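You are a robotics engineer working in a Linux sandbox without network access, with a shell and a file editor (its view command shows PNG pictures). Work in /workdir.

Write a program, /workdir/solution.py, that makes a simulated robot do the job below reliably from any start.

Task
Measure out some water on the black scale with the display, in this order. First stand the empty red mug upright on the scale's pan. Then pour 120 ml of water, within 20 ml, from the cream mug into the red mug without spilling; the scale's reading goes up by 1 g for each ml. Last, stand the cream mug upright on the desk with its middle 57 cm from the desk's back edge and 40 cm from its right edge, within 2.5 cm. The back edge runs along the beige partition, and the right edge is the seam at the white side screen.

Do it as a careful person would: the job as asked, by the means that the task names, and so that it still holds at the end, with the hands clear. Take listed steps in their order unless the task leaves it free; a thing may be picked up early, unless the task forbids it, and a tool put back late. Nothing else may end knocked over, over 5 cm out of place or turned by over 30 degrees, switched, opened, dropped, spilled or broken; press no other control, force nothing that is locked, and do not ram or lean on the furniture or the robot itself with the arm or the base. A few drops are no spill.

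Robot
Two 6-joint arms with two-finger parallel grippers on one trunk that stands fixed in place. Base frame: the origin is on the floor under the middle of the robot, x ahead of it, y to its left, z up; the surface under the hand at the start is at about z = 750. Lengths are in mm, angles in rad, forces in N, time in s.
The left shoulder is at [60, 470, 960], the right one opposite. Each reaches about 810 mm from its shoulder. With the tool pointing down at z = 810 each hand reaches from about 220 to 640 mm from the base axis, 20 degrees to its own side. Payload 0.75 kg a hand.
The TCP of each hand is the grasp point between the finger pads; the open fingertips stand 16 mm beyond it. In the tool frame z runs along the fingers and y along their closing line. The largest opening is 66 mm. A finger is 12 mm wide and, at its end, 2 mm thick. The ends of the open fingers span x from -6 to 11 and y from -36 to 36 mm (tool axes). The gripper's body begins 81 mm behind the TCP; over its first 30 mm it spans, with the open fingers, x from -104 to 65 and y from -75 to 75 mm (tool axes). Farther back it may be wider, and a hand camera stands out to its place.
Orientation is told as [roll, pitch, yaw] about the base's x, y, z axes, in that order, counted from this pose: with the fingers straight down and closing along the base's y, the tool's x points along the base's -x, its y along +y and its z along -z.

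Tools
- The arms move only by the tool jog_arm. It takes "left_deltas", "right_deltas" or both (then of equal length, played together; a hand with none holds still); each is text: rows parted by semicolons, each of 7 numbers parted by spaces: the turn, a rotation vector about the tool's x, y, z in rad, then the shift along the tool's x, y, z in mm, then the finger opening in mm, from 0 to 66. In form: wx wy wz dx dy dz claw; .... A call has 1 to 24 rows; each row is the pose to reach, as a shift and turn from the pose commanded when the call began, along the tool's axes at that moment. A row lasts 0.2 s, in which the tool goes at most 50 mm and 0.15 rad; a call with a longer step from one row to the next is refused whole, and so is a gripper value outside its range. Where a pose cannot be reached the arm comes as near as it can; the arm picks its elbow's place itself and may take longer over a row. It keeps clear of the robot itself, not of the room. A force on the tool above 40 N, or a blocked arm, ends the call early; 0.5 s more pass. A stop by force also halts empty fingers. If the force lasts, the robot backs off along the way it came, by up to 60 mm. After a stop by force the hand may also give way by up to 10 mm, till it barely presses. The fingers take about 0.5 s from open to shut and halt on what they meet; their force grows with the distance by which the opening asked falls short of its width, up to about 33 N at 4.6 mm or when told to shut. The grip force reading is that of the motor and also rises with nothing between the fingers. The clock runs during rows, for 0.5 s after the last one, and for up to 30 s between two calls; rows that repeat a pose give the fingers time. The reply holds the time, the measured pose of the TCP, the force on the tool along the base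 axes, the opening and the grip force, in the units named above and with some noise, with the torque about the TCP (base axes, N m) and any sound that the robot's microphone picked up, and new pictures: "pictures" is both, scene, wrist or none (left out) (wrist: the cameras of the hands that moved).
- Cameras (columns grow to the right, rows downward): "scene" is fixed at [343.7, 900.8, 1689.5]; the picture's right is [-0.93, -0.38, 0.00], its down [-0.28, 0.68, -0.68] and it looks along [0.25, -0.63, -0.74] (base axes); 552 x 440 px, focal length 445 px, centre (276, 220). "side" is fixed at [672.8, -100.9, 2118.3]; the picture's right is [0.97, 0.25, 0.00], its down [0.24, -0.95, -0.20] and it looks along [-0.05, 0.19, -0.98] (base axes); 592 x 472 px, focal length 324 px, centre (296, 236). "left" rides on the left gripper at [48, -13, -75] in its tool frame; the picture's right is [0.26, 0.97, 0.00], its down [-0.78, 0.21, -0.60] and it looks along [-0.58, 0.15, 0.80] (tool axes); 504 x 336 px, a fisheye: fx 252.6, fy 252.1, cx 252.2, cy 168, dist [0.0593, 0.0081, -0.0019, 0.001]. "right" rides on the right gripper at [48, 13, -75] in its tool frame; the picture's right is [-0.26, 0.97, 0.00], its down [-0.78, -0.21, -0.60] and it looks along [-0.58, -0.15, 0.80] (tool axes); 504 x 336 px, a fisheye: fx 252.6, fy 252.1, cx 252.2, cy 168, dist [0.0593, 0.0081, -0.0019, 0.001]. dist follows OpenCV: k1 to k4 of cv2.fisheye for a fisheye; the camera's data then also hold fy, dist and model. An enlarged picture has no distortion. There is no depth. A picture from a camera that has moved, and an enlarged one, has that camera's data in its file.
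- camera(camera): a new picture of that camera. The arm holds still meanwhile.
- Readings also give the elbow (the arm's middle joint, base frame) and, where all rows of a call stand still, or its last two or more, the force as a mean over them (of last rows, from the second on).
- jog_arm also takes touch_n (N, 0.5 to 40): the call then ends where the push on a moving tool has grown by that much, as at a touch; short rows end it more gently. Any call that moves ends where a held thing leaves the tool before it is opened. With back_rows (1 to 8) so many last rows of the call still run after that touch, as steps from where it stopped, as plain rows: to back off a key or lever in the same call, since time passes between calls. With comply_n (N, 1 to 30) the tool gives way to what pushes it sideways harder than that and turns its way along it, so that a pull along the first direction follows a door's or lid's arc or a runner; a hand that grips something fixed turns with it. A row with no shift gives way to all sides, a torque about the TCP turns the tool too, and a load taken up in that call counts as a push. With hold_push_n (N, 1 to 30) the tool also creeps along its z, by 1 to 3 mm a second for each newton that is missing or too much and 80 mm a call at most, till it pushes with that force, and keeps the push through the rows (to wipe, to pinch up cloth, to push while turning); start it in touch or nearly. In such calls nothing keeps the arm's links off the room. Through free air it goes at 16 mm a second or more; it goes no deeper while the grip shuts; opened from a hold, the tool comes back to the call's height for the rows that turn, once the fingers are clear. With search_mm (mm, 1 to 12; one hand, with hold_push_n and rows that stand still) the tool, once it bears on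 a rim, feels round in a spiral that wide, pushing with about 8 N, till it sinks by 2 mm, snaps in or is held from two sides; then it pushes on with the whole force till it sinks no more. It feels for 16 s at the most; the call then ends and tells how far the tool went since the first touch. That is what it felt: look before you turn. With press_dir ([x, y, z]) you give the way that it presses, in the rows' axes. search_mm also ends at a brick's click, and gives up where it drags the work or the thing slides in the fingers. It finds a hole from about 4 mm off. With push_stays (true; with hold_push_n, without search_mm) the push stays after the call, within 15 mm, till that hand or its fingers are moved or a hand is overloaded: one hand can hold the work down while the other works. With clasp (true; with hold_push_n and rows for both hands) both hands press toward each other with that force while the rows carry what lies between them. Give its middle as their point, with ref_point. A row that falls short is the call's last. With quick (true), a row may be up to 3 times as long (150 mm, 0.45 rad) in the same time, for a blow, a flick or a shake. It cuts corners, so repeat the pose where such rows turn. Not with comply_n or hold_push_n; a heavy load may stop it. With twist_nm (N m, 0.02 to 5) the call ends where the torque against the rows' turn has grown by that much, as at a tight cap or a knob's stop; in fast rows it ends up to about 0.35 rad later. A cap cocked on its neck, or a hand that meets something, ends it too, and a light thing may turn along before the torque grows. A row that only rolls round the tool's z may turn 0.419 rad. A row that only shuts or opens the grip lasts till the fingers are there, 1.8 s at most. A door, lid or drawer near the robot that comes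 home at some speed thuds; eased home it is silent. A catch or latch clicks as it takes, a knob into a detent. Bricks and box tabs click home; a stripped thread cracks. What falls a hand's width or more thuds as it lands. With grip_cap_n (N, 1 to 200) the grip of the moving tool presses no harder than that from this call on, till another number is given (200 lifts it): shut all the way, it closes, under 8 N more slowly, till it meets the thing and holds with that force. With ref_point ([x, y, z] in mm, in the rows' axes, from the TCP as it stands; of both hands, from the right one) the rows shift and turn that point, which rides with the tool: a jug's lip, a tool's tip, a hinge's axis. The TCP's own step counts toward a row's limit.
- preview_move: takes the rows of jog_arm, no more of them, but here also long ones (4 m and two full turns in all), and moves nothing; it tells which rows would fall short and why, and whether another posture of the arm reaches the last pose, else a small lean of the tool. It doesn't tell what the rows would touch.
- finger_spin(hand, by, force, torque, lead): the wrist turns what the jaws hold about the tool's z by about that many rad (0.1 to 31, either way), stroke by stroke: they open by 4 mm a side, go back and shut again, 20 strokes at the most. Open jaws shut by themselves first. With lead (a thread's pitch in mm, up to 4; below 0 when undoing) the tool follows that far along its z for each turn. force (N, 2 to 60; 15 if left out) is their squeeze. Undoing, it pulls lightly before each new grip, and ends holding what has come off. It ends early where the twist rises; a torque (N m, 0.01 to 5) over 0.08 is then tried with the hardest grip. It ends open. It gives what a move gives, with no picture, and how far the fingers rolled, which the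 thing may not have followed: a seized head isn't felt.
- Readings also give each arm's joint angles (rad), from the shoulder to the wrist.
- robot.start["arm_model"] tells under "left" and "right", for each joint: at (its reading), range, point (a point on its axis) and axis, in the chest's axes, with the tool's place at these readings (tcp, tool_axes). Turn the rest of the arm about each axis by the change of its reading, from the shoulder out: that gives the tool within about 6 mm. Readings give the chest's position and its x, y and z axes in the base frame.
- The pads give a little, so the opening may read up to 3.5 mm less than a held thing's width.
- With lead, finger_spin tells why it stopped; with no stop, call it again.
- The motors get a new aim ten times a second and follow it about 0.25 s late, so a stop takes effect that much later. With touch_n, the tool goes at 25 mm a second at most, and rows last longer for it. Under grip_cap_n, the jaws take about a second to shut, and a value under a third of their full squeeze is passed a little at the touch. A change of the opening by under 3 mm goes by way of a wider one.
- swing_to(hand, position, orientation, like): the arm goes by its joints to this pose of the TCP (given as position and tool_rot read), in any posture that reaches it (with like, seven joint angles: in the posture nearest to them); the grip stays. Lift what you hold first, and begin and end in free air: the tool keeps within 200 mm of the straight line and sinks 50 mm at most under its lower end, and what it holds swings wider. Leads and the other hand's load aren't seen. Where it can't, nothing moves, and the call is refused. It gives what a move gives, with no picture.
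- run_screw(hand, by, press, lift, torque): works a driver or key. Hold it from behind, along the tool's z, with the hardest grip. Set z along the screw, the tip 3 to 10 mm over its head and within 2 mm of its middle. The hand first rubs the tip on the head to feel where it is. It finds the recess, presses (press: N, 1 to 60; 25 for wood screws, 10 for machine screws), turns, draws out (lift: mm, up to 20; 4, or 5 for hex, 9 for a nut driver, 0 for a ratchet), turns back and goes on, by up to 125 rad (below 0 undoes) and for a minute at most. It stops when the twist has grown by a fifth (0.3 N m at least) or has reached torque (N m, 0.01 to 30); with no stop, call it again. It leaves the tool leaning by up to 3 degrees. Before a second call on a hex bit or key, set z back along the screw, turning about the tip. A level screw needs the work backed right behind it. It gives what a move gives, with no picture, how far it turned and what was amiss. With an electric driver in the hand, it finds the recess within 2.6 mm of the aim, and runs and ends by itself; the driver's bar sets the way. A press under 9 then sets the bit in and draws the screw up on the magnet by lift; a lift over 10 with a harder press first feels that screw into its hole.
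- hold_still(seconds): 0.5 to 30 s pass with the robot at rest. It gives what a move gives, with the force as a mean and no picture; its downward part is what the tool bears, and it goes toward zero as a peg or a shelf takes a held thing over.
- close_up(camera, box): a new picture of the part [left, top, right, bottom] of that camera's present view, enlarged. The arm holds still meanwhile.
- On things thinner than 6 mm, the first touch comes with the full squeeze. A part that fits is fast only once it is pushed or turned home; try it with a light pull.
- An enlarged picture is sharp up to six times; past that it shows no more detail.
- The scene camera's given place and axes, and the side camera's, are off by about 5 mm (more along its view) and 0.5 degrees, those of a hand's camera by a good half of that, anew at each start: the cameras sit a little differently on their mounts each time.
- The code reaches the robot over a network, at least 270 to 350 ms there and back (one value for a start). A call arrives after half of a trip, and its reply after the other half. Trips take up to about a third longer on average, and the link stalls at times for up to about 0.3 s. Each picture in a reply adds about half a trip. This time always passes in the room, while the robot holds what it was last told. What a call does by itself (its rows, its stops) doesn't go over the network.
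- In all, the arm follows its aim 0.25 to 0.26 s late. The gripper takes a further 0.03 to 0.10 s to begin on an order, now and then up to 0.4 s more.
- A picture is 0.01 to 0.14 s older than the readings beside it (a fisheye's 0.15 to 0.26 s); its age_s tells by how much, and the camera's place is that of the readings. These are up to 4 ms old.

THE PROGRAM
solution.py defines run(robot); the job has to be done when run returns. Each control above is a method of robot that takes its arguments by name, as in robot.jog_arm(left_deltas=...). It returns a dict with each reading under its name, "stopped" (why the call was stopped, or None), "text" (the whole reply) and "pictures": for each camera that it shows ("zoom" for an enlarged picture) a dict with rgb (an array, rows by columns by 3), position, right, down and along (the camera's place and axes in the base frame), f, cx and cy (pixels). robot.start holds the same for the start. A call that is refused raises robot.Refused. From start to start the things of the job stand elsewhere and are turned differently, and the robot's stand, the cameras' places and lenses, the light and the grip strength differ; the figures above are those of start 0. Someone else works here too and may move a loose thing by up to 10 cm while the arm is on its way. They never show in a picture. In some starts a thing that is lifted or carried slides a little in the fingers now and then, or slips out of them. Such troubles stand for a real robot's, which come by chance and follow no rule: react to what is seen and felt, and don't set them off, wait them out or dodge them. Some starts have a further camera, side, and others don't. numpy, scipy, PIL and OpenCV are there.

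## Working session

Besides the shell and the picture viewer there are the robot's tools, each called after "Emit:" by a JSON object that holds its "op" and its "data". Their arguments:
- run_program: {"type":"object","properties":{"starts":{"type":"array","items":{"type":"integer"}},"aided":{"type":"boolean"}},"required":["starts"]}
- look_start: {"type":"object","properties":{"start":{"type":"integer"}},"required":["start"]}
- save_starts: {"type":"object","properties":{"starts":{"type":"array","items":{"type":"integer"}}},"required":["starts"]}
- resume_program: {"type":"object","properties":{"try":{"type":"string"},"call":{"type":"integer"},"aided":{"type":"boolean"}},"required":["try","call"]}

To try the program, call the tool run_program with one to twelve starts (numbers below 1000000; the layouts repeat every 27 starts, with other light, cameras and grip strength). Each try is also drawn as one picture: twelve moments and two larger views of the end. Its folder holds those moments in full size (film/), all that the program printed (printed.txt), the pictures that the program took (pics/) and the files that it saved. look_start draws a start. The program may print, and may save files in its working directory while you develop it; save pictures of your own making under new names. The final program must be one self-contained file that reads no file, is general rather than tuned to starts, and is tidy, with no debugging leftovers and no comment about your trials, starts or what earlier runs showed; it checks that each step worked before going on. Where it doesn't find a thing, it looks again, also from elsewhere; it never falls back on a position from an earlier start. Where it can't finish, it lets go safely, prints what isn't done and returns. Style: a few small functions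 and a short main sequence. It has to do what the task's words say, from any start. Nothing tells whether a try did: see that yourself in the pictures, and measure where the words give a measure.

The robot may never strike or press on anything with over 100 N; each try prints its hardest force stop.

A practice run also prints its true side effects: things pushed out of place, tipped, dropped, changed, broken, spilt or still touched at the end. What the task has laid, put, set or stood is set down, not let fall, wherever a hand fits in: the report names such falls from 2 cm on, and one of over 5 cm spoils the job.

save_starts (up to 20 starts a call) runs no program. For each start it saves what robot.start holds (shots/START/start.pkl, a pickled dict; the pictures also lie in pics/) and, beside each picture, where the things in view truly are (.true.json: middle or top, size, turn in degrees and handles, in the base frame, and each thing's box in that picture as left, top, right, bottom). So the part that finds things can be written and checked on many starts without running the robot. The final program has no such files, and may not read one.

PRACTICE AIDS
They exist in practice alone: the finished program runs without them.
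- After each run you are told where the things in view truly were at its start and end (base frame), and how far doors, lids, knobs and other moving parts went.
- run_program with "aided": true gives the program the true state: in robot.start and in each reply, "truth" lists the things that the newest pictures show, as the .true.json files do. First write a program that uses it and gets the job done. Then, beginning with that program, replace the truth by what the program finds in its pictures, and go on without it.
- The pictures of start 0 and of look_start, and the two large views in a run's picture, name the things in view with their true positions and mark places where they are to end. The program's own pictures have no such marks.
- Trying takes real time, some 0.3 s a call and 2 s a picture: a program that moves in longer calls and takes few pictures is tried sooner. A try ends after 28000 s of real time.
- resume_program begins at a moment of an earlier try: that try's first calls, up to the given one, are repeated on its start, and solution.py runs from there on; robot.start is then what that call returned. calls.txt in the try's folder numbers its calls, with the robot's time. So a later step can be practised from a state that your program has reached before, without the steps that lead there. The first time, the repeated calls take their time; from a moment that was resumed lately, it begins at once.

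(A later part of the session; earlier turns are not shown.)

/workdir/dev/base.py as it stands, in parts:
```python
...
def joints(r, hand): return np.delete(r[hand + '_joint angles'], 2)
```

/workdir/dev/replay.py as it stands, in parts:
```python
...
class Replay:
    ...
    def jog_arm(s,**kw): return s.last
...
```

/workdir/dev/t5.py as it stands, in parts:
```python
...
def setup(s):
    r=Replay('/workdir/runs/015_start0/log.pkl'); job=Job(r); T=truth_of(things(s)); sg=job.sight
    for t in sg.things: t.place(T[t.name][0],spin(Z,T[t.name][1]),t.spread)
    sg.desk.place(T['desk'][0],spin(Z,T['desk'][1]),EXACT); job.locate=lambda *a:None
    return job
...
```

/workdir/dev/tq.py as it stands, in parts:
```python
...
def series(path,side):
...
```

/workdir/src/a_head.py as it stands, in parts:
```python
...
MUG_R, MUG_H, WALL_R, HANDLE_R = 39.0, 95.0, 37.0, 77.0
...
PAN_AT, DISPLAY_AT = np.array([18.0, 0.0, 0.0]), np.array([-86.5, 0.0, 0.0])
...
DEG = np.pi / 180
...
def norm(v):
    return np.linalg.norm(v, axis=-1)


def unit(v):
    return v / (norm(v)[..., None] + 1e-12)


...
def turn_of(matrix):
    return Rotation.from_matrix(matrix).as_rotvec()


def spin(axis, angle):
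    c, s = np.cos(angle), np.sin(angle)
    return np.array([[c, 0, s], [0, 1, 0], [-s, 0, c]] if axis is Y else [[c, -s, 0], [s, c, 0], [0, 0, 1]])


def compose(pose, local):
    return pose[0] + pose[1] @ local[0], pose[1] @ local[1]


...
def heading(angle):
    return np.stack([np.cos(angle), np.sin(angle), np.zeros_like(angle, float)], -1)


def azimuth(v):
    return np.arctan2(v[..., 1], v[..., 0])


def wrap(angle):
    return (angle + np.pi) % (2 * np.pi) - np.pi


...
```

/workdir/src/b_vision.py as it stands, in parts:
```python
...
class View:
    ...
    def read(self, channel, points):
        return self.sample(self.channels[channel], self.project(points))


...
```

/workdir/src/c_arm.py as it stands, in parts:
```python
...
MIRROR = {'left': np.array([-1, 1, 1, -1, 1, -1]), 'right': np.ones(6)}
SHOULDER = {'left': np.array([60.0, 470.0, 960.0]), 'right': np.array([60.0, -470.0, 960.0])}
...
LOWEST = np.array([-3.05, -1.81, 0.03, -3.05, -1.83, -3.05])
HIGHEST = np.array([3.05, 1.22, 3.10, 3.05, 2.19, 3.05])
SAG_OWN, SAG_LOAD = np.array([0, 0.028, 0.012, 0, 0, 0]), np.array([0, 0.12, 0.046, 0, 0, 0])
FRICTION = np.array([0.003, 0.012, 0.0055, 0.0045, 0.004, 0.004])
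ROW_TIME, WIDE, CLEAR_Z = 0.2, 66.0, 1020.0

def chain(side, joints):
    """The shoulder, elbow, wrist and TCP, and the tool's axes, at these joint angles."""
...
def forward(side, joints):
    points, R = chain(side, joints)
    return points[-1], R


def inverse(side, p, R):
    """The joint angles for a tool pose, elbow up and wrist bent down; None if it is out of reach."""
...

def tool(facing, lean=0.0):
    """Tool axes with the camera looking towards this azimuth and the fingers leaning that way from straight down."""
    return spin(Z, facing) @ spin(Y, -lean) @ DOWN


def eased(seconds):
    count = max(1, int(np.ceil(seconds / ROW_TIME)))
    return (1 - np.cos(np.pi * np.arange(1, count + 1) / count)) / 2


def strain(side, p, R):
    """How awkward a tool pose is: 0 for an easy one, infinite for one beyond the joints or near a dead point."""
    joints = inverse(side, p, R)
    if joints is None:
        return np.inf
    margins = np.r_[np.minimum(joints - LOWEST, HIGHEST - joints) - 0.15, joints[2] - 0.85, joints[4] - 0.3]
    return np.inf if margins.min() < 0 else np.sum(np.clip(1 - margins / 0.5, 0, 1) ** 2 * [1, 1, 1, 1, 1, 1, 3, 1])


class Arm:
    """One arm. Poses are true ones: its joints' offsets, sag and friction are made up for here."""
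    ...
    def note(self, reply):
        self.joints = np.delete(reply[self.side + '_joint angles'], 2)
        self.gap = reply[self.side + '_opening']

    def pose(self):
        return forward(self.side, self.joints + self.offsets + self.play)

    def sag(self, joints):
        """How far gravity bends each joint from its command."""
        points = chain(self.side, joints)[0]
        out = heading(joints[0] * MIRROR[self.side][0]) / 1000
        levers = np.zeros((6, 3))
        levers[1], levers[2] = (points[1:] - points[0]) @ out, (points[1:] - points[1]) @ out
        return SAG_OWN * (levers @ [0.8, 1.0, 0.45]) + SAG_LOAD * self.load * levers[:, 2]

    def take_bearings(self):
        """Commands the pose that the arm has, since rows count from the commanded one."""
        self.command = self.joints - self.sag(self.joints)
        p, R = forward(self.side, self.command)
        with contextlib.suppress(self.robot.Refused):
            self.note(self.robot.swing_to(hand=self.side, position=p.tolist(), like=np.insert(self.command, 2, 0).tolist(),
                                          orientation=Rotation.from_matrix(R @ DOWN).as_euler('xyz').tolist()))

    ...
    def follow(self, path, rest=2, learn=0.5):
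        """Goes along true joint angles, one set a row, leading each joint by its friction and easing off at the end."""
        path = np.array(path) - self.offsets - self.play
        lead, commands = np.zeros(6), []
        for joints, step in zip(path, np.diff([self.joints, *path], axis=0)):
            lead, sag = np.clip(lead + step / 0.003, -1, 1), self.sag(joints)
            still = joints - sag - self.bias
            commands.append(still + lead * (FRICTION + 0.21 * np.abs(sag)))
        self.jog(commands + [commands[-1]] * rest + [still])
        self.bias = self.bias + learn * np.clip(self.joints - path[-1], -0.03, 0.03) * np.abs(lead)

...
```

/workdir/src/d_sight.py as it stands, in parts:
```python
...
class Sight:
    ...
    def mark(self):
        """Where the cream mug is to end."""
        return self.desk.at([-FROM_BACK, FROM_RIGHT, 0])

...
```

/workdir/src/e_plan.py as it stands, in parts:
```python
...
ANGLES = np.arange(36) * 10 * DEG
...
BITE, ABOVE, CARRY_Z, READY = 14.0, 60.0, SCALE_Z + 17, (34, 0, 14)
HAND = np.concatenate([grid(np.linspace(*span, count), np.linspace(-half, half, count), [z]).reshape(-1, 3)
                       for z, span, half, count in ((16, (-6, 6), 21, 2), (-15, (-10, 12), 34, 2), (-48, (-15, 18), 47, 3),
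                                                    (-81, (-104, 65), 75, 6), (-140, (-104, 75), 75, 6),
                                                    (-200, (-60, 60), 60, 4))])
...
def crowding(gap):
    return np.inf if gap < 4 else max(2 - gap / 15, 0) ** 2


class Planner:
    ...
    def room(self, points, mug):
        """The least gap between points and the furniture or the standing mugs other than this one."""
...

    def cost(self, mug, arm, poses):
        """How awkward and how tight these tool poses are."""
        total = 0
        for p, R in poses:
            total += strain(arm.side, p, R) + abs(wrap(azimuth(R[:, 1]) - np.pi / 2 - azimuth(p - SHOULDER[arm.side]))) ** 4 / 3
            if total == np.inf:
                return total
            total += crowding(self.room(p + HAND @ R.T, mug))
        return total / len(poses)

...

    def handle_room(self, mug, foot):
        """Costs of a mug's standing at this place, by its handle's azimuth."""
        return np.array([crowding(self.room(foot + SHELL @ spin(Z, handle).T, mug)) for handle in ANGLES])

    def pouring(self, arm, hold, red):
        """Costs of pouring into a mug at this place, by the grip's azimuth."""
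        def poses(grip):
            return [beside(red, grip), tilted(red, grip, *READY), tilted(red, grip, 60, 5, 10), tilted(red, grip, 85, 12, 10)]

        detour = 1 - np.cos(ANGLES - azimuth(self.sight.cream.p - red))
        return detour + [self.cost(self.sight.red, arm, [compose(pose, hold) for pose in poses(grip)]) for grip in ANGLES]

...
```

Emit:
{"op": "resume_program", "data": {"try": "017_start12", "call": 85, "aided": true}}

```text
start 12: the program ran to its end; ended at 224 s after 38 calls; force stops 3, the hardest at 40 N; side effects: mug is still touched; picture: runs/018_start12/film.png
truly, at the start (base frame, mm): mug middle [310.0, 188.0, 797.0], turned 78.0 degrees; post scale pan top [547.0, 320.0, 768.0], turned -90.0 degrees; mug middle [484.0, -30.0, 797.0], turned -90.0 degrees; spare desk top [610.0, 360.0, 750.0], turned -90.0 degrees; usb stick middle [340.0, -20.0, 754.0], turned -50.0 degrees; eraser middle [559.0, -40.0, 756.0], turned -90.0 degrees; post scale tare button middle [443.0, 265.0, 769.0], slid to -0.0 (shut 0.0, open 2.0)
truly, at the end (base frame, mm): mug middle [552.0, 336.0, 815.0], turned 79.0 degrees; post scale pan top [547.0, 320.0, 768.0], turned -90.0 degrees; mug middle [482.0, -81.0, 836.0], turned -105.0 degrees; spare desk top [610.0, 360.0, 750.0], turned -90.0 degrees; eraser middle [559.0, -40.0, 756.0], turned -90.0 degrees; usb stick middle [340.0, -20.0, 754.0], turned -50.0 degrees; memo sheet middle [760.0, -20.0, 750.0], its own corners [[648.0, 42.0, 750.0], [663.0, -105.0, 750.0], [872.0, -83.0, 751.0], [857.0, 64.0, 751.0]], 100% lying open; post scale tare button middle [443.0, 265.0, 769.0], slid to -0.0 (shut 0.0, open 2.0); post scale middle [529.0, 320.0, 759.0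], turned -90.0 degrees; front left aerial middle [782.0, -346.0, 799.0], turned to 63.7 degrees (shut 0.0, open 75.0)
truly, parts that move: post scale tare button slides from 0 (shut) to 2 (open) mm: -0 at the start, -0 to -0 on the way, -0 at the end; front left aerial turns from 0 (shut) to 75 (open) degrees: 63.7 at the start, 63.7 to 63.7 on the way, 63.7 at the end
load q [ 791 1278  606] c-q [-43  -8  -4] z 828 Fr -1 Fz -5 |F| 5 
load q [ 789 1278  604] c-q [-56 -12  -2] z 829 Fr 4 Fz -10 |F| 11 
load q [ 789 1276  604] c-q [-71 -14  -2] z 830 Fr -2 Fz -14 |F| 14 
load q [ 787 1271  611] c-q [-84 -13  -9] z 833 Fr 3 Fz -17 |F| 18 
j2up q [ 785 1267  642] c-q [-122   -9    0] z 833 Fr -6 Fz -1 |F| 7 stopped in row 4 
j2up q [ 784 1264  679] c-q [-108  -11    3] z 833 Fr -8 Fz -1 |F| 8 stopped in row 4 
j2up q [ 780 1264  714] c-q [-104  -14    5] z 832 Fr 29 Fz -25 |F| 38 
retr q [ 778 1264  717] c-q [-117   11   -8] z 832 Fr -7 Fz -1 |F| 8 stopped in row 3 
retr q [ 771 1269  721] c-q [-76   6 -14] z 834 Fr 29 Fz -13 |F| 31 
retr q [ 754 1300  707] c-q [-74   0 -10] z 835 Fr 27 Fz -12 |F| 30 
rest q [ 752 1300  707] c-q [-72   0 -10] z 836 Fr 26 Fz -13 |F| 29 
ext q [ 750 1293  709] c-q [-55 -18  -2] z 839 Fr -7 Fz -12 |F| 14 
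ext q [ 750 1267  719] c-q [-40 -17  -2] z 847 Fr -14 Fz -7 |F| 16 
ext q [ 750 1239  731] c-q [-25 -14  -4] z 856 Fr -20 Fz -4 |F| 21 
ext q [ 759 1218  738] c-q [-19 -18  -1] z 859 Fr -25 Fz -2 |F| 25 
retr16 q [ 740 1323  698] c-q [-75   2 -11] z 836 Fr 27 Fz -13 |F| 30 
ext16 q [ 757 1215  740] c-q [-17 -15  -3] z 861 Fr -25 Fz -2 |F| 25 
retr8 q [ 742 1318  700] c-q [-77   7 -13] z 836 Fr 27 Fz -13 |F| 30 
ext8 q [ 756 1218  737] c-q [-16 -18   0] z 861 Fr -25 Fz -2 |F| 25 
retr5 q [ 738 1326  693] c-q [-73  -1  -6] z 835 Fr 27 Fz -12 |F| 30 
ext5 q [ 757 1220  735] c-q [-17 -20   2] z 860 Fr -25 Fz -3 |F| 25 
retr3 q [ 742 1318  698] c-q [-77   7 -11] z 835 Fr 27 Fz -13 |F| 30 
ext3 q [ 754 1220  737] c-q [-14 -20   0] z 861 Fr -26 Fz -2 |F| 26 
ext far q [887 970 848] c-q [-17 -20  -1] z 863 Fr -31 Fz -2 |F| 31 
retr q [888 974 848] c-q [-33   1 -11] z 862 Fr 12 Fz -1 |F| 12 
retr q [ 887 1004  834] c-q [-47  -4  -7] z 852 Fr 20 Fz -6 |F| 21 
retr q [ 887 1038  817] c-q [-62 -13   0] z 841 Fr 27 Fz -9 |F| 29 
ext q [ 887 1023  826] c-q [-47 -23   1] z 847 Fr -14 Fz -8 |F| 16 
ext q [887 997 836] c-q [-32 -22   1] z 856 Fr -23 Fz -5 |F| 24 
ext q [894 963 853] c-q [-24 -13  -6] z 863 Fr -30 Fz -3 |F| 31 
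retr16 q [ 867 1077  805] c-q [-72  -2  -8] z 839 Fr 33 Fz -12 |F| 35 
ext16 q [890 967 852] c-q [-20 -17  -5] z 862 Fr -27 Fz -2 |F| 27 
retr8 q [ 869 1077  799] c-q [-74  -2  -2] z 839 Fr 32 Fz -12 |F| 34 
ext8 q [888 967 850] c-q [-18 -17  -3] z 864 Fr -32 Fz -3 |F| 32
```

View /workdir/runs/018_start12/film.png

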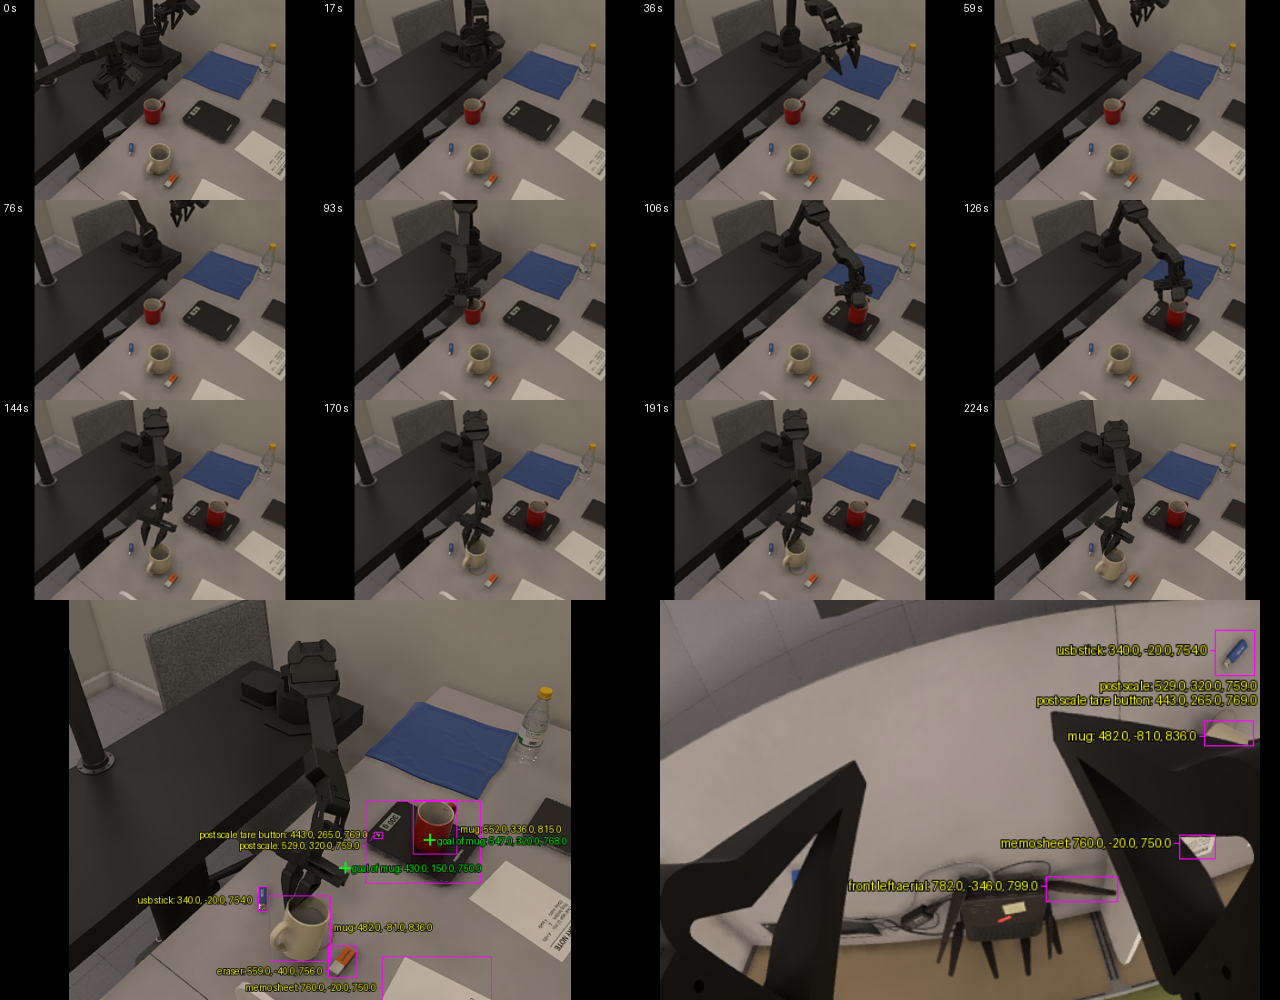

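```bash
cd /workdir && cat src/a_head.py src/c_arm.py > solution.py && cat >> solution.py <<'E'
np.set_printoptions(precision=1,suppress=True,linewidth=200)
def run(robot):
    arm=Arm(robot,'left'); arm.opening=0
    def go(tag,cmds):
        poses=[forward('left',c) for c in cmds]; p0,R0=forward('left',arm.command)
        text='; '.join(' '.join(f'{v:.5f}' for v in [*turn_of(R0.T@R),*(R0.T@(p-p0)),arm.opening]) for p,R in poses)
        r=robot.jog_arm(left_deltas=text,pictures='wrist'); arm.note(r); arm.command=cmds[-1]
        F=np.array(r['left_ft_force']); o=heading(arm.joints[0]*-1)
        m=[t for t in r['truth'] if t['name']=='mug' and t['centre'][1]<100]
        print(tag,'q',(arm.joints*1000).round().astype(int),'c-q',((arm.command-arm.joints)*1000).round().astype(int),'z',round(r['left_position'][2]),'Fr %.0f Fz %.0f |F| %.0f'%(F@o,F[2],norm(F)),(r['stopped'] or '')[:17],arm.gap,[(t['centre'],t['yaw'],t['tilt']) for t in m])
        if r['stopped']:
            arm.take_bearings()
    def by(tag,d,n,ease=False):
        c=arm.command.copy(); sh=eased(n*.2-.01) if ease else np.arange(1,n+1)/n
        go(tag,[c+np.array(d)*s/1000 for s in sh])
    arm.load=.55
    for i in range(7): by('load',[0,-15,-3,0,0,0],3)
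    arm.opening=20
    go('open',[arm.command]*4)
    go('rest',[arm.command]*4)
E
```

```text
(no output)
```

Emit:
{"op": "resume_program", "data": {"try": "017_start12", "call": 85, "aided": true}}

```text
start 12: the program ran to its end; ended at 165 s after 11 calls; force stops 1, the hardest at 40 N; side effects: none; picture: runs/019_start12/film.png
truly, at the start (base frame, mm): mug middle [310.0, 188.0, 797.0], turned 78.0 degrees; post scale pan top [547.0, 320.0, 768.0], turned -90.0 degrees; mug middle [484.0, -30.0, 797.0], turned -90.0 degrees; spare desk top [610.0, 360.0, 750.0], turned -90.0 degrees; usb stick middle [340.0, -20.0, 754.0], turned -50.0 degrees; eraser middle [559.0, -40.0, 756.0], turned -90.0 degrees; post scale tare button middle [443.0, 265.0, 769.0], slid to -0.0 (shut 0.0, open 2.0)
truly, at the end (base frame, mm): mug middle [552.0, 336.0, 815.0], turned 79.0 degrees; post scale pan top [547.0, 320.0, 768.0], turned -90.0 degrees; mug middle [481.0, -37.0, 797.0], turned -86.0 degrees; spare desk top [610.0, 360.0, 750.0], turned -90.0 degrees; eraser middle [559.0, -40.0, 756.0], turned -90.0 degrees; usb stick middle [340.0, -20.0, 754.0], turned -50.0 degrees; post scale tare button middle [443.0, 265.0, 769.0], slid to -0.0 (shut 0.0, open 2.0); memo sheet middle [760.0, -20.0, 750.0], its own corners [[648.0, 42.0, 750.0], [663.0, -105.0, 750.0], [872.0, -83.0, 751.0], [857.0, 64.0, 751.0]], 100% lying open; post scale middle [529.0, 320.0, 759.0], turned -90.0 degrees
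truly, parts that move: post scale tare button slides from 0 (shut) to 2 (open) mm: -0 at the start, -0 to -0 on the way, -0 at the end
load q [  805   791  1279   654   604 -1101] c-q [  0 -43  -8   6  -2  -6] z 828 Fr 11 Fz -4 |F| 11  8.5 [([481.0, -28.0, 798.0], -86.0, 1)]
load q [  805   789  1279   653   604 -1096] c-q [  0 -56 -11   7  -2 -11] z 829 Fr 4 Fz -9 |F| 10  8.7 [([481.0, -28.0, 798.0], -86.0, 1)]
load q [  805   789  1276   653   609 -1101] c-q [  0 -71 -11   7  -7  -6] z 830 Fr 13 Fz -13 |F| 19  8.5 [([480.0, -29.0, 799.0], -87.0, 2)]
load q [  805   787  1272   653   611 -1098] c-q [  0 -84 -10   7  -9  -9] z 832 Fr 15 Fz -18 |F| 23  8.5 [([480.0, -30.0, 801.0], -87.0, 3)]
load q [  805   785  1271   653   609 -1101] c-q [  0 -97 -12   7  -7  -6] z 834 Fr 22 Fz -20 |F| 29  8.5 [([481.0, -32.0, 803.0], -87.0, 3)]
load q [  805   784  1269   658   609 -1105] c-q [   0 -111  -13    2   -7   -2] z 835 Fr 29 Fz -23 |F| 37  8.5 [([481.0, -32.0, 804.0], -87.0, 3)]
load q [  805   784  1267   654   611 -1100] c-q [   0 -126  -14    6   -9   -7] z 836 Fr 23 Fz -28 |F| 36  8.5 [([481.0, -32.0, 805.0], -87.0, 3)]
open q [  805   777  1267   658   611 -1108] c-q [   0 -119  -14    2   -9    1] z 840 Fr -9 Fz -0 |F| 9 stopped in row 1  19.6 [([481.0, -37.0, 797.0], -86.0, 0)]
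rest q [  805   761  1264   656   611 -1107] c-q [  0 -53 -12   2   0  -1] z 851 Fr 3 Fz -8 |F| 9  19.6 [([481.0, -37.0, 797.0], -86.0, 0)]
```

```bash
cd /workdir && cat src/a_head.py src/c_arm.py > solution.py && cat >> solution.py <<'E'
np.set_printoptions(precision=1,suppress=True,linewidth=200)
SAG_LOAD[1]=0.055
def run(robot):
    arm=Arm(robot,'left'); arm.opening=0
    def go(tag,cmds,show=True):
        poses=[forward('left',c) for c in cmds]; p0,R0=forward('left',arm.command); q0=arm.joints
        text='; '.join(' '.join(f'{v:.5f}' for v in [*turn_of(R0.T@R),*(R0.T@(p-p0)),arm.opening]) for p,R in poses)
        r=robot.jog_arm(left_deltas=text); arm.note(r); arm.command=cmds[-1]
        F=np.array(r['left_ft_force']); o=heading(arm.joints[0]*-1); pts=chain('left',arm.joints)[0]
        if show or r['stopped']: print(tag,'q',(arm.joints[1:3]*1000).round().astype(int),'dq2',round((arm.joints-q0)[1]*1000),'c-q',((arm.command-arm.joints)[1:3]*1000).round().astype(int),'r',((pts[1:]-pts[0])@o).round().astype(int),'z',round(r['left_position'][2]),'Fr %.0f Fz %.0f'%(F@o,F[2]),(r['stopped'] or '')[:17])
        if r['stopped']:
            arm.take_bearings()
    def by(tag,d,n,show=True):
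        c=arm.command.copy(); go(tag,[c+np.array(d)*s/1000 for s in eased(n*.2-.01)],show)
    def to(tag,p,R,n=10,show=True):
        q=inverse('left',p,R); by(tag,(q-arm.sag(q)-arm.command)*1000,n,show)
    arm.load=.55
    p,R=arm.pose(); out=unit((p-SHOULDER['left'])*[1,1,0])
    to('in',p-70*out+25*Z,R,16); to('up',p-70*out+110*Z,R,12)
    for R in (R,spin(Z,-.7)@R):
      to('in',p-90*out+110*Z,R,12,False)
      for d in (-70,-50,-35,-20,-5,10):
        to('at',p+d*out+90*Z,R,8,False)
        q=arm.joints.copy(); c=arm.command.copy(); c[1]=q[1]-0.110
        by(f'test {d}',(c-arm.command)*1000,5)
      to('back',p-90*out+25*Z,R,20)
E
```

```text
(no output)
```

Emit:
{"op": "resume_program", "data": {"try": "017_start12", "call": 85, "aided": true}}

```text
start 12: the program crashed; ended at 215 s after 32 calls; force stops 4, the hardest at 40 N; side effects: mug is still touched; picture: runs/020_start12/film.png
truly, at the start (base frame, mm): mug middle [310.0, 188.0, 797.0], turned 78.0 degrees; post scale pan top [547.0, 320.0, 768.0], turned -90.0 degrees; mug middle [484.0, -30.0, 797.0], turned -90.0 degrees; spare desk top [610.0, 360.0, 750.0], turned -90.0 degrees; usb stick middle [340.0, -20.0, 754.0], turned -50.0 degrees; eraser middle [559.0, -40.0, 756.0], turned -90.0 degrees; post scale tare button middle [443.0, 265.0, 769.0], slid to -0.0 (shut 0.0, open 2.0)
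truly, at the end (base frame, mm): mug middle [552.0, 336.0, 815.0], turned 79.0 degrees; post scale pan top [547.0, 320.0, 768.0], turned -90.0 degrees; mug middle [455.0, -33.0, 903.0], turned -131.0 degrees; spare desk top [610.0, 360.0, 750.0], turned -90.0 degrees; usb stick middle [340.0, -20.0, 754.0], turned -50.0 degrees; eraser middle [559.0, -40.0, 756.0], turned -90.0 degrees; post scale tare button middle [443.0, 265.0, 769.0], slid to -0.0 (shut 0.0, open 2.0); memo sheet middle [760.0, -20.0, 750.0], its own corners [[648.0, 42.0, 750.0], [663.0, -105.0, 750.0], [872.0, -83.0, 751.0], [857.0, 64.0, 751.0]], 100% lying open; post scale middle [529.0, 320.0, 759.0], turned -90.0 degrees
truly, parts that move: post scale tare button slides from 0 (shut) to 2 (open) mm: -0 at the start, -0 to -0 on the way, -0 at the end
in q [ 571 1639] dq2 -220 c-q [-68   2] r [212 453 549] z 841 Fr 22 Fz -13 
up q [ 433 1569] dq2 -138 c-q [-68 -16] r [180 453 548] z 922 Fr 1 Fz -15 
test -70 q [ 363 1590] dq2 -40 c-q [-70  -9] r [162 441 551] z 957 Fr 1 Fz -16 
test -50 q [ 419 1492] dq2 -45 c-q [-65 -13] r [177 459 571] z 960 Fr 10 Fz -13 
test -35 q [ 468 1408] dq2 -43 c-q [-67 -11] r [189 475 586] z 960 Fr 13 Fz -10 
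test -20 q [ 522 1325] dq2 -40 c-q [-70 -15] r [201 490 600] z 958 Fr 4 Fz -14 
test -5 q [ 574 1236] dq2 -39 c-q [-71 -19] r [213 505 615] z 958 Fr 5 Fz -14 
test 10 q [ 665 1134] dq2 2 c-q [-112  -19] r [232 524 630] z 937 Fr 27 Fz -20 
back q [ 663 1143] dq2 -2 c-q [-210  593] r [232 523 627] z 934 Fr -19 Fz -6 stopped in row 3 
test -70 q [ 606 1178] dq2 -36 c-q [-74  -7] r [220 513 542] z 952 Fr 1 Fz -15 
test -50 q [ 681 1040] dq2 -36 c-q [-74 -11] r [235 532 563] z 954 Fr 8 Fz -13 
test -35 q [777 922] dq2 -3 c-q [-107  -18] r [253 550 576] z 936 Fr -7 Fz -3 stopped in row 5 
test -20 q [867 747] dq2 1 c-q [-111    8] r [267 567 594] z 937 Fr 33 Fz -14 
at q [866 747] dq2 -1 c-q [  84 -197] r [267 567 594] z 937 Fr -20 Fz -5 stopped in row 1 
test -5 q [866 747] dq2 -1 c-q [-109  -14] r [267 567 593] z 935 Fr -17 Fz -6 stopped in row 4 
Traceback (most recent call last):
  File "solution.py", line 281, in run
    to('at',p+d*out+90*Z,R,8,False)
    ~~^^^^^^^^^^^^^^^^^^^^^^^^^^^^^
  File "solution.py", line 274, in to
    q=inverse('left',p,R); by(tag,(q-arm.sag(q)-arm.command)*1000,n,show)
                                     ~~~~~~~^^^
  File "solution.py", line 160, in sag
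    points = chain(self.side, joints)[0]
             ~~~~~^^^^^^^^^^^^^^^^^^^
  File "solution.py", line 98, in chain
    q = joints * MIRROR[side]
        ~~~~~~~^~~~~~~~~~~~~~
TypeError: unsupported operand type(s) for *: 'NoneType' and 'int'
```

```bash
cd /workdir/dev && cat > fit2.py <<'E'
from tq import *
import glob
np.set_printoptions(precision=4,suppress=True,linewidth=220)
D=[]
for d in sorted(glob.glob('/workdir/runs/01[5-7]_start*')):
    try: log=pickle.load(open(d+'/log.pkl','rb'))
    except Exception: continue
    for side in SHOULDER:
        S=series(d+'/log.pkl',side); n=0; held=False
        for e in S:
            if e['gap']<15 and not held: held=True; n+=1; first=e['i']
            if e['gap']>15: held=False
            if e['rows'] is None or e['stop'] or len(e['rows'])<6 or any(r is None for r in e['rows']): continue
            r=np.array(e['rows']); 
            if np.abs(r[-2]-r[-3]).max()>1e-4 or np.abs(r[-1]-r[-2]).max()<1e-3: continue
            load=0 if not held else (0.3 if n==1 and side=='left' else 0.55)
            z=forward(side,e['q'])[0][2]
            if held and z<856: continue
            pts=chain(side,e['q'])[0]; out=heading(e['q'][0]*MIRROR[side][0])/1000
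            D.append((d[-10:],side,load,(pts[1:]-pts[0])@out,(pts[1:]-pts[1])@out,r[-2]-e['q'],np.sign(r[-2]-r[-1])*(np.abs(r[-2]-r[-1])>0.003),r[-2]-r[-1],r[-2]-r[0]))
print(len(D))
for j in (1,2):
    A=[];b=[];T=[]
    for tag,side,load,l1,l2,cq,dr,lead,mv in D:
        l=l1 if j==1 else l2
        if abs(mv[j])<0.06 or abs(lead[j])<(0.012 if j==1 else .0055): continue
        own=l@[.8,1,.45]; ld=load*l[2]
        A.append([own,ld,dr[j],dr[j]*(own+ld)]); b.append(cq[j]); T.append((tag,side,load,dr[j]))
    A=np.array(A);b=np.array(b); w=np.ones(len(b))
    for _ in range(10):
        x=np.linalg.lstsq(A*w[:,None],b*w,rcond=None)[0]; res=b-A@x; w=1/np.sqrt(1+(res/.004)**2)
    print(j,len(b),x,np.median(np.abs(res)))
    for L in (0,.3,.55):
        for s in (-1,1):
            m=np.array([t[2]==L and t[3]==s for t in T]); print('  ',L,s,m.sum(),np.percentile(res[m],[10,50,90]) if m.any() else '')
E
python fit2.py; cat t5.py
```

```text
259
1 201 [-0.0311 -0.0366  0.01    0.0115] 0.0018921668875066851
   0 -1 98 [-0.0032 -0.0004  0.0037]
   0 1 67 [-0.0033 -0.0001  0.0042]
   0.3 -1 6 [-0.0043  0.0002  0.003 ]
   0.3 1 5 [-0.0024 -0.0018 -0.0001]
   0.55 -1 14 [-0.0031  0.0005  0.0019]
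   0.55 1 11 [-0.0015 -0.0005  0.0037]
2 187 [-0.0116 -0.0191  0.0025  0.0105] 0.0019785803178368443
   0 -1 70 [-0.0046  0.0001  0.0064]
   0 1 89 [-0.0034 -0.0003  0.0037]
   0.3 -1 4 [-0.0002  0.0003  0.0021]
   0.3 1 2 [-0.0002  0.0005  0.0012]
   0.55 -1 12 [-0.0059 -0.0011  0.0028]
   0.55 1 10 [-0.0019  0.0006  0.0025]
from replay import *
class Stop(Exception): pass
def setup(s):
    r=Replay('/workdir/runs/015_start0/log.pkl'); job=Job(r); T=truth_of(things(s)); sg=job.sight
    for t in sg.things: t.place(T[t.name][0],spin(Z,T[t.name][1]),t.spread)
    sg.desk.place(T['desk'][0],spin(Z,T['desk'][1]),EXACT); job.locate=lambda *a:None
    return job
def show(job,costs,mug):
    r,c=np.unravel_index(np.argmin(costs),costs.shape); h=job.plan.holds[r]
    return h,c,f"{costs.min():.1f} {h.arm.side[0]} lean{h.lean/DEG:.0f} s{h.side} γ{wrap(ANGLES[c])/DEG:.0f}"
if __name__=='__main__':
  for s in range(27):
    job=setup(s); plan=job.plan; t0=time.time(); out=[]
    def fetch(mug,onward):
        later=onward(); costs=plan.picking(mug)+later; h,c,txt=show(job,costs,mug); out.append(mug.name+' '+txt+f' (later {later.min():.1f})')
        mug.hold=compose((np.zeros(3),spin(Z,ANGLES[c])),h.pose); mug.holder=h.arm
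        if mug is job.cream:
            co=plan.pouring(h.arm,grip_of(mug),job.red.p)+job.clear_of_red_handle(); g=ANGLES[np.argmin(co)]
            ol=plan.outlooks(job.other(h.arm),g) if costs.min()<np.inf else []
            out.append(f'pour {co.min():.1f} g{wrap(g)/DEG:.0f}'+(f' outlook {ol[0][0]:.1f} {ol[0][1][0].round()}' if ol else '')); raise Stop
    def put(mug,place,wish=0,middle=0):
        foot=place(); costs=plan.standing(mug,mug.holder,grip_of(mug),foot)[SUMS[round(azimuth(mug.hold[0])/ANGLES[1])%36]]+plan.handle_room(mug,foot)+wish
        mug.holder=None; mug.place(foot,spin(Z,ANGLES[np.argmin(costs)]),STANDING); out.append(f'put {costs.min():.1f} h{wrap(ANGLES[np.argmin(costs)])/DEG:.0f}')
    job.fetch,job.put=fetch,put
    try: job.pour()
    except Stop: pass
    print(s,' | '.join(out),f'{time.time()-t0:.0f}s',flush=True)
```

```bash
cd /workdir/dev && cat >> fit2.py <<'E'
print('per arm')
import collections
G=collections.defaultdict(list)
for tag,side,load,l1,l2,cq,dr,lead,mv in D:
    if abs(mv[1])<0.06 or abs(lead[1])<0.012: continue
    M=l1@[.8,1,.45+load]; G[tag,side].append((dr[1],(cq[1]+0.032*M)/(0.010+0.0115*M)))
for k,v in G.items():
    v=np.array(v); up=v[v[:,0]<0,1]; dn=v[v[:,0]>0,1]
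    print(k,len(up),len(dn),'up %.2f down %.2f'%(np.median(up),np.median(dn) if len(dn) else np.nan))
E
python fit2.py 2>/dev/null | sed -n '/per arm/,$p'
```

```text
per arm
('015_start0', 'left') 3 2 up -0.98 down 1.37
('015_start0', 'right') 2 1 up -1.16 down 1.02
('15_start14', 'left') 2 1 up -0.98 down 0.78
('15_start14', 'right') 3 1 up -1.02 down 1.02
('15_start16', 'left') 3 2 up -0.86 down 0.92
('15_start16', 'right') 2 1 up -0.97 down 0.93
('15_start20', 'left') 2 1 up -1.02 down 0.86
('15_start20', 'right') 4 1 up -0.94 down 1.08
('015_start3', 'left') 2 1 up -1.38 down 1.20
('015_start3', 'right') 4 1 up -0.86 down 1.16
('015_start4', 'left') 2 1 up -1.02 down 0.96
('015_start4', 'right') 3 1 up -0.80 down 0.98
('015_start7', 'left') 2 1 up -0.64 down 1.33
('015_start7', 'right') 4 1 up -0.87 down 0.98
('015_start9', 'left') 3 2 up -1.12 down 0.94
('015_start9', 'right') 2 1 up -1.09 down 0.91
('016_start3', 'left') 12 12 up -1.00 down 1.04
('016_start3', 'right') 4 1 up -1.01 down 1.45
('016_start4', 'left') 9 11 up -0.93 down 1.03
('016_start4', 'right') 2 1 up -0.90 down 0.94
('017_start0', 'left') 3 2 up -1.02 down 1.06
('017_start0', 'right') 3 3 up -0.99 down 1.11
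('017_start1', 'left') 7 7 up -1.01 down 1.00
('017_start1', 'right') 5 5 up -1.12 down 1.17
('17_start12', 'left') 8 10 up -1.21 down 1.00
('17_start12', 'right') 3 1 up -1.18 down 1.68
('017_start7', 'left') 15 9 up -0.93 down 0.96
('017_start7', 'right') 4 2 up -1.01 down 1.07
```

```bash
cd /workdir && cp -r src old/src3 && python - <<'E'
import re
p='src/c_arm.py'; s=open(p).read()
s=s.replace("""SAG_OWN, SAG_LOAD = np.array([0, 0.028, 0.012, 0, 0, 0]), np.array([0, 0.12, 0.046, 0, 0, 0])
FRICTION = np.array([0.003, 0.012, 0.0055, 0.0045, 0.004, 0.004])
""","""MASSES, MOST_MOMENT = np.array([0.8, 1.0, 0.45]), 1.29
SAG, DRAG, FRICTION = np.array([0, 0.032, 0.0135, 0, 0, 0]), 0.011, np.array([0.003, 0.010, 0.003, 0.0045, 0.004, 0.004])
""")
s=s.replace('''def tool(facing''','''def moments(side, joints, load=0.0, place=None):
    """What gravity asks of each joint, in kg m, with a load at this place or else at the TCP."""
    points = chain(side, joints)[0]
    radii = np.r_[points, [points[-1] if place is None else place]] @ heading(joints[0] * MIRROR[side][0]) / 1000
    return np.array([0, *((radii[1:] - radius) @ [*MASSES, load] for radius in radii[:2]), 0, 0, 0])


def tool(facing''')
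s=s.replace('''def strain(side, p, R):
    """How awkward a tool pose is: 0 for an easy one, infinite for one beyond the joints or near a dead point."""
    joints = inverse(side, p, R)
    if joints is None:
        return np.inf
    margins = np.r_[np.minimum(joints - LOWEST, HIGHEST - joints) - 0.15, joints[2] - 0.85, joints[4] - 0.3]
    return np.inf if margins.min() < 0 else np.sum(np.clip(1 - margins / 0.5, 0, 1) ** 2 * [1, 1, 1, 1, 1, 1, 3, 1])
''','''def strain(side, p, R, load=0.0, place=None):
    """How awkward a tool pose is: 0 for an easy one, infinite for one beyond the joints, near a dead point,
    or so far out that the shoulder could not raise the load."""
    joints = inverse(side, p, R)
    if joints is None:
        return np.inf
    margins = np.r_[np.minimum(joints - LOWEST, HIGHEST - joints) - 0.15, joints[2] - 0.85, joints[4] - 0.3,
                    5 * (MOST_MOMENT - moments(side, joints, load, place)[1])]
    return np.inf if margins.min() < 0 else np.clip(1 - margins / 0.5, 0, 1) ** 2 @ [1, 1, 1, 1, 1, 1, 3, 1, 3]
''')
a=s.index('    def sag(self'); b=s.index('    def take_bearings')
s=s[:a]+s[b:]
s=s.replace("self.command = self.joints - self.sag(self.joints)","self.command = self.joints - SAG * moments(self.side, self.joints, self.load)")
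s=s.replace("""            lead, sag = np.clip(lead + step / 0.003, -1, 1), self.sag(joints)
            still = joints - sag - self.bias
            commands.append(still + lead * (FRICTION + 0.21 * np.abs(sag)))""","""            lead, weight = np.clip(lead + step / 0.003, -1, 1), moments(self.side, joints, self.load)
            still = joints - SAG * weight - self.bias
            commands.append(still + lead * (FRICTION + DRAG * np.abs(weight)))""")
open(p,'w').write(s)
p='src/e_plan.py'; s=open(p).read()
a=s.index('    def cost(self'); b=s.index('    def handle_room')
s=s[:a]+'''    def cost(self, mug, arm, hold, poses, ignored):
        """How awkward and how tight it is to hold a mug in these poses."""
        total = 0
        for pose in poses:
            p, R = compose(pose, hold)
            total += strain(arm.side, p, R, mug.mass, pose[0] + pose[1][:, 2] * MUG_H / 2)
            if total == np.inf:
                return total
            twist = wrap(azimuth(R[:, 1]) - np.pi / 2 - azimuth(p - SHOULDER[arm.side]))
            total += twist ** 4 / 3 + crowding(self.room(p + HAND @ R.T, ignored))
        return total / len(poses)

    def standing(self, mug, arm, hold, foot):
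        """Costs of holding a mug as it stands at this place, by the grip's azimuth."""
        return np.array([self.cost(mug, arm, hold, [(foot + rise * Z, spin(Z, grip)) for rise in (0, ABOVE)], mug)
                         for grip in ANGLES])

'''+s[b:]
s=s.replace("[self.cost(self.sight.red, arm, [compose(pose, hold) for pose in poses(grip)]) for grip in ANGLES]","[self.cost(self.sight.cream, arm, hold, poses(grip), self.sight.red) for grip in ANGLES]")
open(p,'w').write(s)
E
grep -n "sag\|self.cost\|plan.cost" src/*.py | head; cd dev; time python t5.py
```

```text
src/c_arm.py:69:    """One arm. Poses are true ones: its joints' offsets, sag and friction are made up for here."""
src/e_plan.py:78:        return np.array([self.cost(mug, arm, hold, [(foot + rise * Z, spin(Z, grip)) for rise in (0, ABOVE)], mug)
src/e_plan.py:91:        return detour + [self.cost(self.sight.cream, arm, hold, poses(grip), self.sight.red) for grip in ANGLES]
0 red nan l lean0 s1 γ0 (later nan) | put nan h0 | cream inf l lean0 s1 γ0 (later inf) | pour inf g0 0s
1 red nan l lean0 s1 γ0 (later nan) | put nan h0 | cream inf l lean0 s1 γ0 (later inf) | pour inf g0 0s
2 red nan l lean0 s1 γ0 (later nan) | put nan h0 | cream inf l lean0 s1 γ0 (later inf) | pour inf g0 0s
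3 red 0.3 l lean0 s1 γ-140 (later 0.0) | put 0.2 h-180 | cream 0.2 l lean0 s-1 γ-70 (later 0.2) | pour 0.2 g-80 outlook 1.1 [ 271.   89. 1030.] 1s
4 red 0.3 l lean0 s1 γ130 (later 0.0) | put 0.1 h-10 | cream 4.0 l lean50 s-1 γ-80 (later 0.1) | pour 0.9 g-140 outlook 1.0 [ 343.   56. 1030.] 1s
5 red 0.0 l lean0 s-1 γ90 (later 0.0) | put 0.0 h160 | cream 0.1 l lean0 s-1 γ-80 (later 0.0) | pour 0.1 g-90 outlook 1.3 [ 243.   82. 1030.] 1s
6 red 0.0 l lean0 s-1 γ120 (later 0.0) | put 0.0 h120 | cream 4.3 l lean50 s-1 γ-80 (later 0.1) | pour 0.5 g-60 outlook 1.3 [ 246.   17. 1110.] 1s
7 red 0.2 l lean0 s1 γ-130 (later 0.0) | put 0.1 h160 | cream 2.3 l lean30 s-1 γ-70 (later 0.1) | pour 0.3 g-100 outlook 1.2 [ 215.   11. 1110.] 1s
8 red 0.0 l lean0 s-1 γ110 (later 0.0) | put 0.0 h130 | cream 0.4 l lean15 s-1 γ-80 (later 0.1) | pour 0.1 g-90 outlook 1.2 [ 218.   11. 1110.] 1s
9 red nan l lean0 s1 γ0 (later nan) | put nan h0 | cream inf l lean0 s1 γ0 (later inf) | pour inf g0 0s
10 red 0.0 l lean0 s-1 γ100 (later 0.0) | put 0.0 h140 | cream 1.0 l lean15 s-1 γ-80 (later 0.0) | pour 0.0 g-90 outlook 1.4 [ 271.   21. 1030.] 1s
11 red 0.0 l lean0 s1 γ-90 (later 0.0) | put 0.0 h160 | cream 0.1 l lean0 s-1 γ-80 (later 0.0) | pour 0.1 g-100 outlook 1.4 [ 272.   22. 1030.] 1s
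12 red 0.0 l lean0 s-1 γ130 (later 0.0) | put 0.0 h90 | cream inf l lean0 s1 γ0 (later 0.2) | pour inf g0 1s
13 red 0.1 l lean0 s1 γ90 (later 0.0) | put 0.0 h10 | cream 0.6 l lean15 s-1 γ-80 (later 0.1) | pour 0.1 g-90 outlook 1.3 [ 233.   14. 1110.] 1s
14 red 0.0 l lean0 s-1 γ80 (later 0.0) | put 0.0 h160 | cream 0.5 l lean15 s-1 γ-70 (later 0.2) | pour 0.2 g-90 outlook 1.7 [ 247.   46. 1030.] 1s
15 red 0.0 l lean0 s1 γ70 (later 0.0) | put 0.0 h10 | cream 1.2 l lean30 s-1 γ-80 (later 0.2) | pour 0.4 g-90 outlook 1.4 [ 214.   58. 1030.] 1s
16 red nan l lean0 s1 γ0 (later nan) | put nan h0 | cream inf l lean0 s1 γ0 (later inf) | pour inf g0 0s
17 red 0.1 l lean0 s1 γ70 (later 0.0) | put 0.0 h0 | cream 1.4 l lean30 s-1 γ-80 (later 0.2) | pour 0.3 g-100 outlook 1.2 [ 213.   10. 1110.] 1s
18 red 0.1 l lean0 s1 γ-110 (later 0.0) | put 0.1 h150 | cream 2.5 l lean40 s-1 γ-80 (later 0.1) | pour 0.5 g-100 outlook 1.4 [ 209.   57. 1030.] 1s
19 red 0.1 l lean0 s1 γ-150 (later 0.0) | put 0.1 h-180 | cream inf l lean0 s1 γ0 (later 0.1) | pour 1.0 g10 1s
20 red 0.0 l lean0 s-1 γ140 (later 0.0) | put 0.0 h100 | cream 0.2 l lean15 s-1 γ-70 (later 0.0) | pour 0.0 g-90 outlook 1.4 [ 265.   20. 1110.] 1s
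21 red 0.0 l lean0 s-1 γ90 (later 0.0) | put 0.0 h150 | cream inf l lean0 s1 γ0 (later 0.1) | pour 1.0 g10 1s
22 red 0.0 l lean0 s-1 γ-140 (later 0.0) | put 0.0 h20 | cream inf l lean0 s1 γ0 (later 0.2) | pour 4.2 g-60 1s
23 red 0.0 l lean0 s-1 γ120 (later 0.0) | put 0.0 h120 | cream 1.2 l lean30 s-1 γ-80 (later 0.1) | pour 0.3 g-100 outlook 1.2 [ 221.   12. 1110.] 1s
24 red 0.1 l lean0 s1 γ-120 (later 0.0) | put 0.0 h160 | cream 0.2 l lean15 s-1 γ-70 (later 0.0) | pour 0.0 g-100 outlook 1.4 [ 261.   19. 1110.] 1s
25 red 0.0 l lean0 s1 γ80 (later 0.0) | put 0.0 h0 | cream 0.1 l lean0 s-1 γ-70 (later 0.0) | pour 0.1 g-100 outlook 1.4 [ 268.   21. 1030.] 1s
26 red 0.0 l lean0 s1 γ100 (later 0.0) | put 0.0 h-10 | cream 3.3 l lean50 s-1 γ-80 (later 0.3) | pour 0.8 g-100 outlook 1.3 [ 243.   75. 1030.] 1sf_job:256: RuntimeWarning: invalid value encountered in subtract

real	0m23.301s
user	0m23.365s
sys	0m0.132s
```

```bash
cd /workdir/dev && cat > t8.py <<'E'
from t5 import *
np.set_printoptions(precision=2,suppress=True,linewidth=200)
for s in range(27):
    job=setup(s); pan=job.scale.at(PAN_AT); d=lambda p:[int(norm((p-x)[:2])) for x in SHOULDER.values()]
    print(s,'pan',pan[:2].round(),d(pan),'red',job.red.p[:2].round(),d(job.red.p),'cream',job.cream.p[:2].round(),d(job.cream.p),'h',round(azimuth(job.cream.R[:,0])/DEG),'mark',job.sight.mark()[:2].round(),d(job.sight.mark()))
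E
python t8.py
```

```text
0 pan [672. 134.] [698, 859] red [452. 112.] [530, 701] cream [ 558. -104.] [759, 618] h -135 mark [551.  14.] [670, 689]
1 pan [592.  73.] [663, 760] red [410.  -1.] [586, 585] cream [ 541. -145.] [780, 581] h -135 mark [481. -56.] [674, 590]
2 pan [612.  53.] [691, 760] red [376.  13.] [556, 577] cream [ 526. -174.] [794, 552] h -135 mark [481. -56.] [674, 590]
3 pan [429. 370.] [382, 917] red [238. 193.] [329, 687] cream [334. 120.] [444, 650] h -90 mark [330. 200.] [381, 722]
4 pan [537. 320.] [500, 922] red [341. 132.] [439, 664] cream [480.  20.] [615, 645] h -90 mark [430. 150.] [489, 722]
5 pan [398. 390.] [347, 924] red [306. 161.] [395, 677] cream [344.  51.] [506, 593] h -90 mark [330. 150.] [418, 676]
6 pan [415. 320.] [385, 866] red [335.  74.] [482, 609] cream [493.  30.] [617, 661] h -90 mark [380. 150.] [452, 697]
7 pan [367. 320.] [341, 847] red [359. 149.] [438, 687] cream [482.  57.] [590, 675] h -90 mark [330. 150.] [418, 676]
8 pan [372. 320.] [346, 849] red [272. 131.] [399, 637] cream [451.  86.] [548, 679] h -90 mark [380. 150.] [452, 697]
9 pan [600.  64.] [675, 759] red [395.  -8.] [583, 571] cream [ 444. -114.] [698, 524] h -135 mark [481. -56.] [674, 590]
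10 pan [451. 320.] [418, 881] red [292. 107.] [430, 621] cream [472.  88.] [561, 693] h -90 mark [330. 150.] [418, 676]
11 pan [453. 320.] [420, 882] red [226.  80.] [424, 574] cream [374.  76.] [503, 629] h -90 mark [330. 150.] [418, 676]
12 pan [547. 320.] [509, 928] red [306. 169.] [388, 685] cream [484. -11.] [641, 624] h -90 mark [430. 150.] [489, 722]
13 pan [395. 320.] [367, 858] red [289. 141.] [400, 652] cream [484. 113.] [554, 720] h -90 mark [380. 150.] [452, 697]
14 pan [322. 370.] [280, 879] red [261. 165.] [365, 665] cream [472. 113.] [545, 713] h -90 mark [330. 200.] [381, 722]
15 pan [357. 370.] [313, 890] red [224. 152.] [357, 642] cream [504. 116.] [567, 735] h -90 mark [330. 200.] [381, 722]
16 pan [611.  54.] [690, 760] red [392.  47.] [537, 614] cream [ 502. -196.] [799, 520] h -135 mark [481. -56.] [674, 590]
17 pan [364. 320.] [338, 846] red [215. 147.] [358, 636] cream [471.  66.] [576, 675] h -90 mark [330. 150.] [418, 676]
18 pan [350. 370.] [306, 888] red [255. 187.] [343, 684] cream [466.  33.] [596, 646] h -90 mark [330. 200.] [381, 722]
19 pan [385. 320.] [357, 854] red [283. 119.] [415, 630] cream [523.   6.] [655, 664] h -90 mark [380. 150.] [452, 697]
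20 pan [442. 320.] [410, 877] red [318.  93.] [457, 619] cream [439.  82.] [542, 669] h -90 mark [330. 150.] [418, 676]
21 pan [389. 320.] [361, 855] red [305. 126.] [422, 644] cream [503.  23.] [629, 662] h -90 mark [380. 150.] [452, 697]
22 pan [400. 320.] [371, 860] red [282.  88.] [442, 600] cream [551.  72.] [632, 731] h -90 mark [380. 150.] [452, 697]
23 pan [377. 320.] [350, 851] red [277. 123.] [409, 631] cream [466.  66.] [572, 672] h -90 mark [380. 150.] [452, 697]
24 pan [436. 320.] [404, 874] red [299. 147.] [401, 661] cream [363.  28.] [535, 582] h -90 mark [330. 150.] [418, 676]
25 pan [447. 320.] [415, 879] red [221. 212.] [304, 700] cream [406. 101.] [505, 667] h -90 mark [330. 150.] [418, 676]
26 pan [398. 383.] [349, 917] red [260. 159.] [370, 659] cream [480.  30.] [608, 652] h -90 mark [330. 150.] [418, 676]
```

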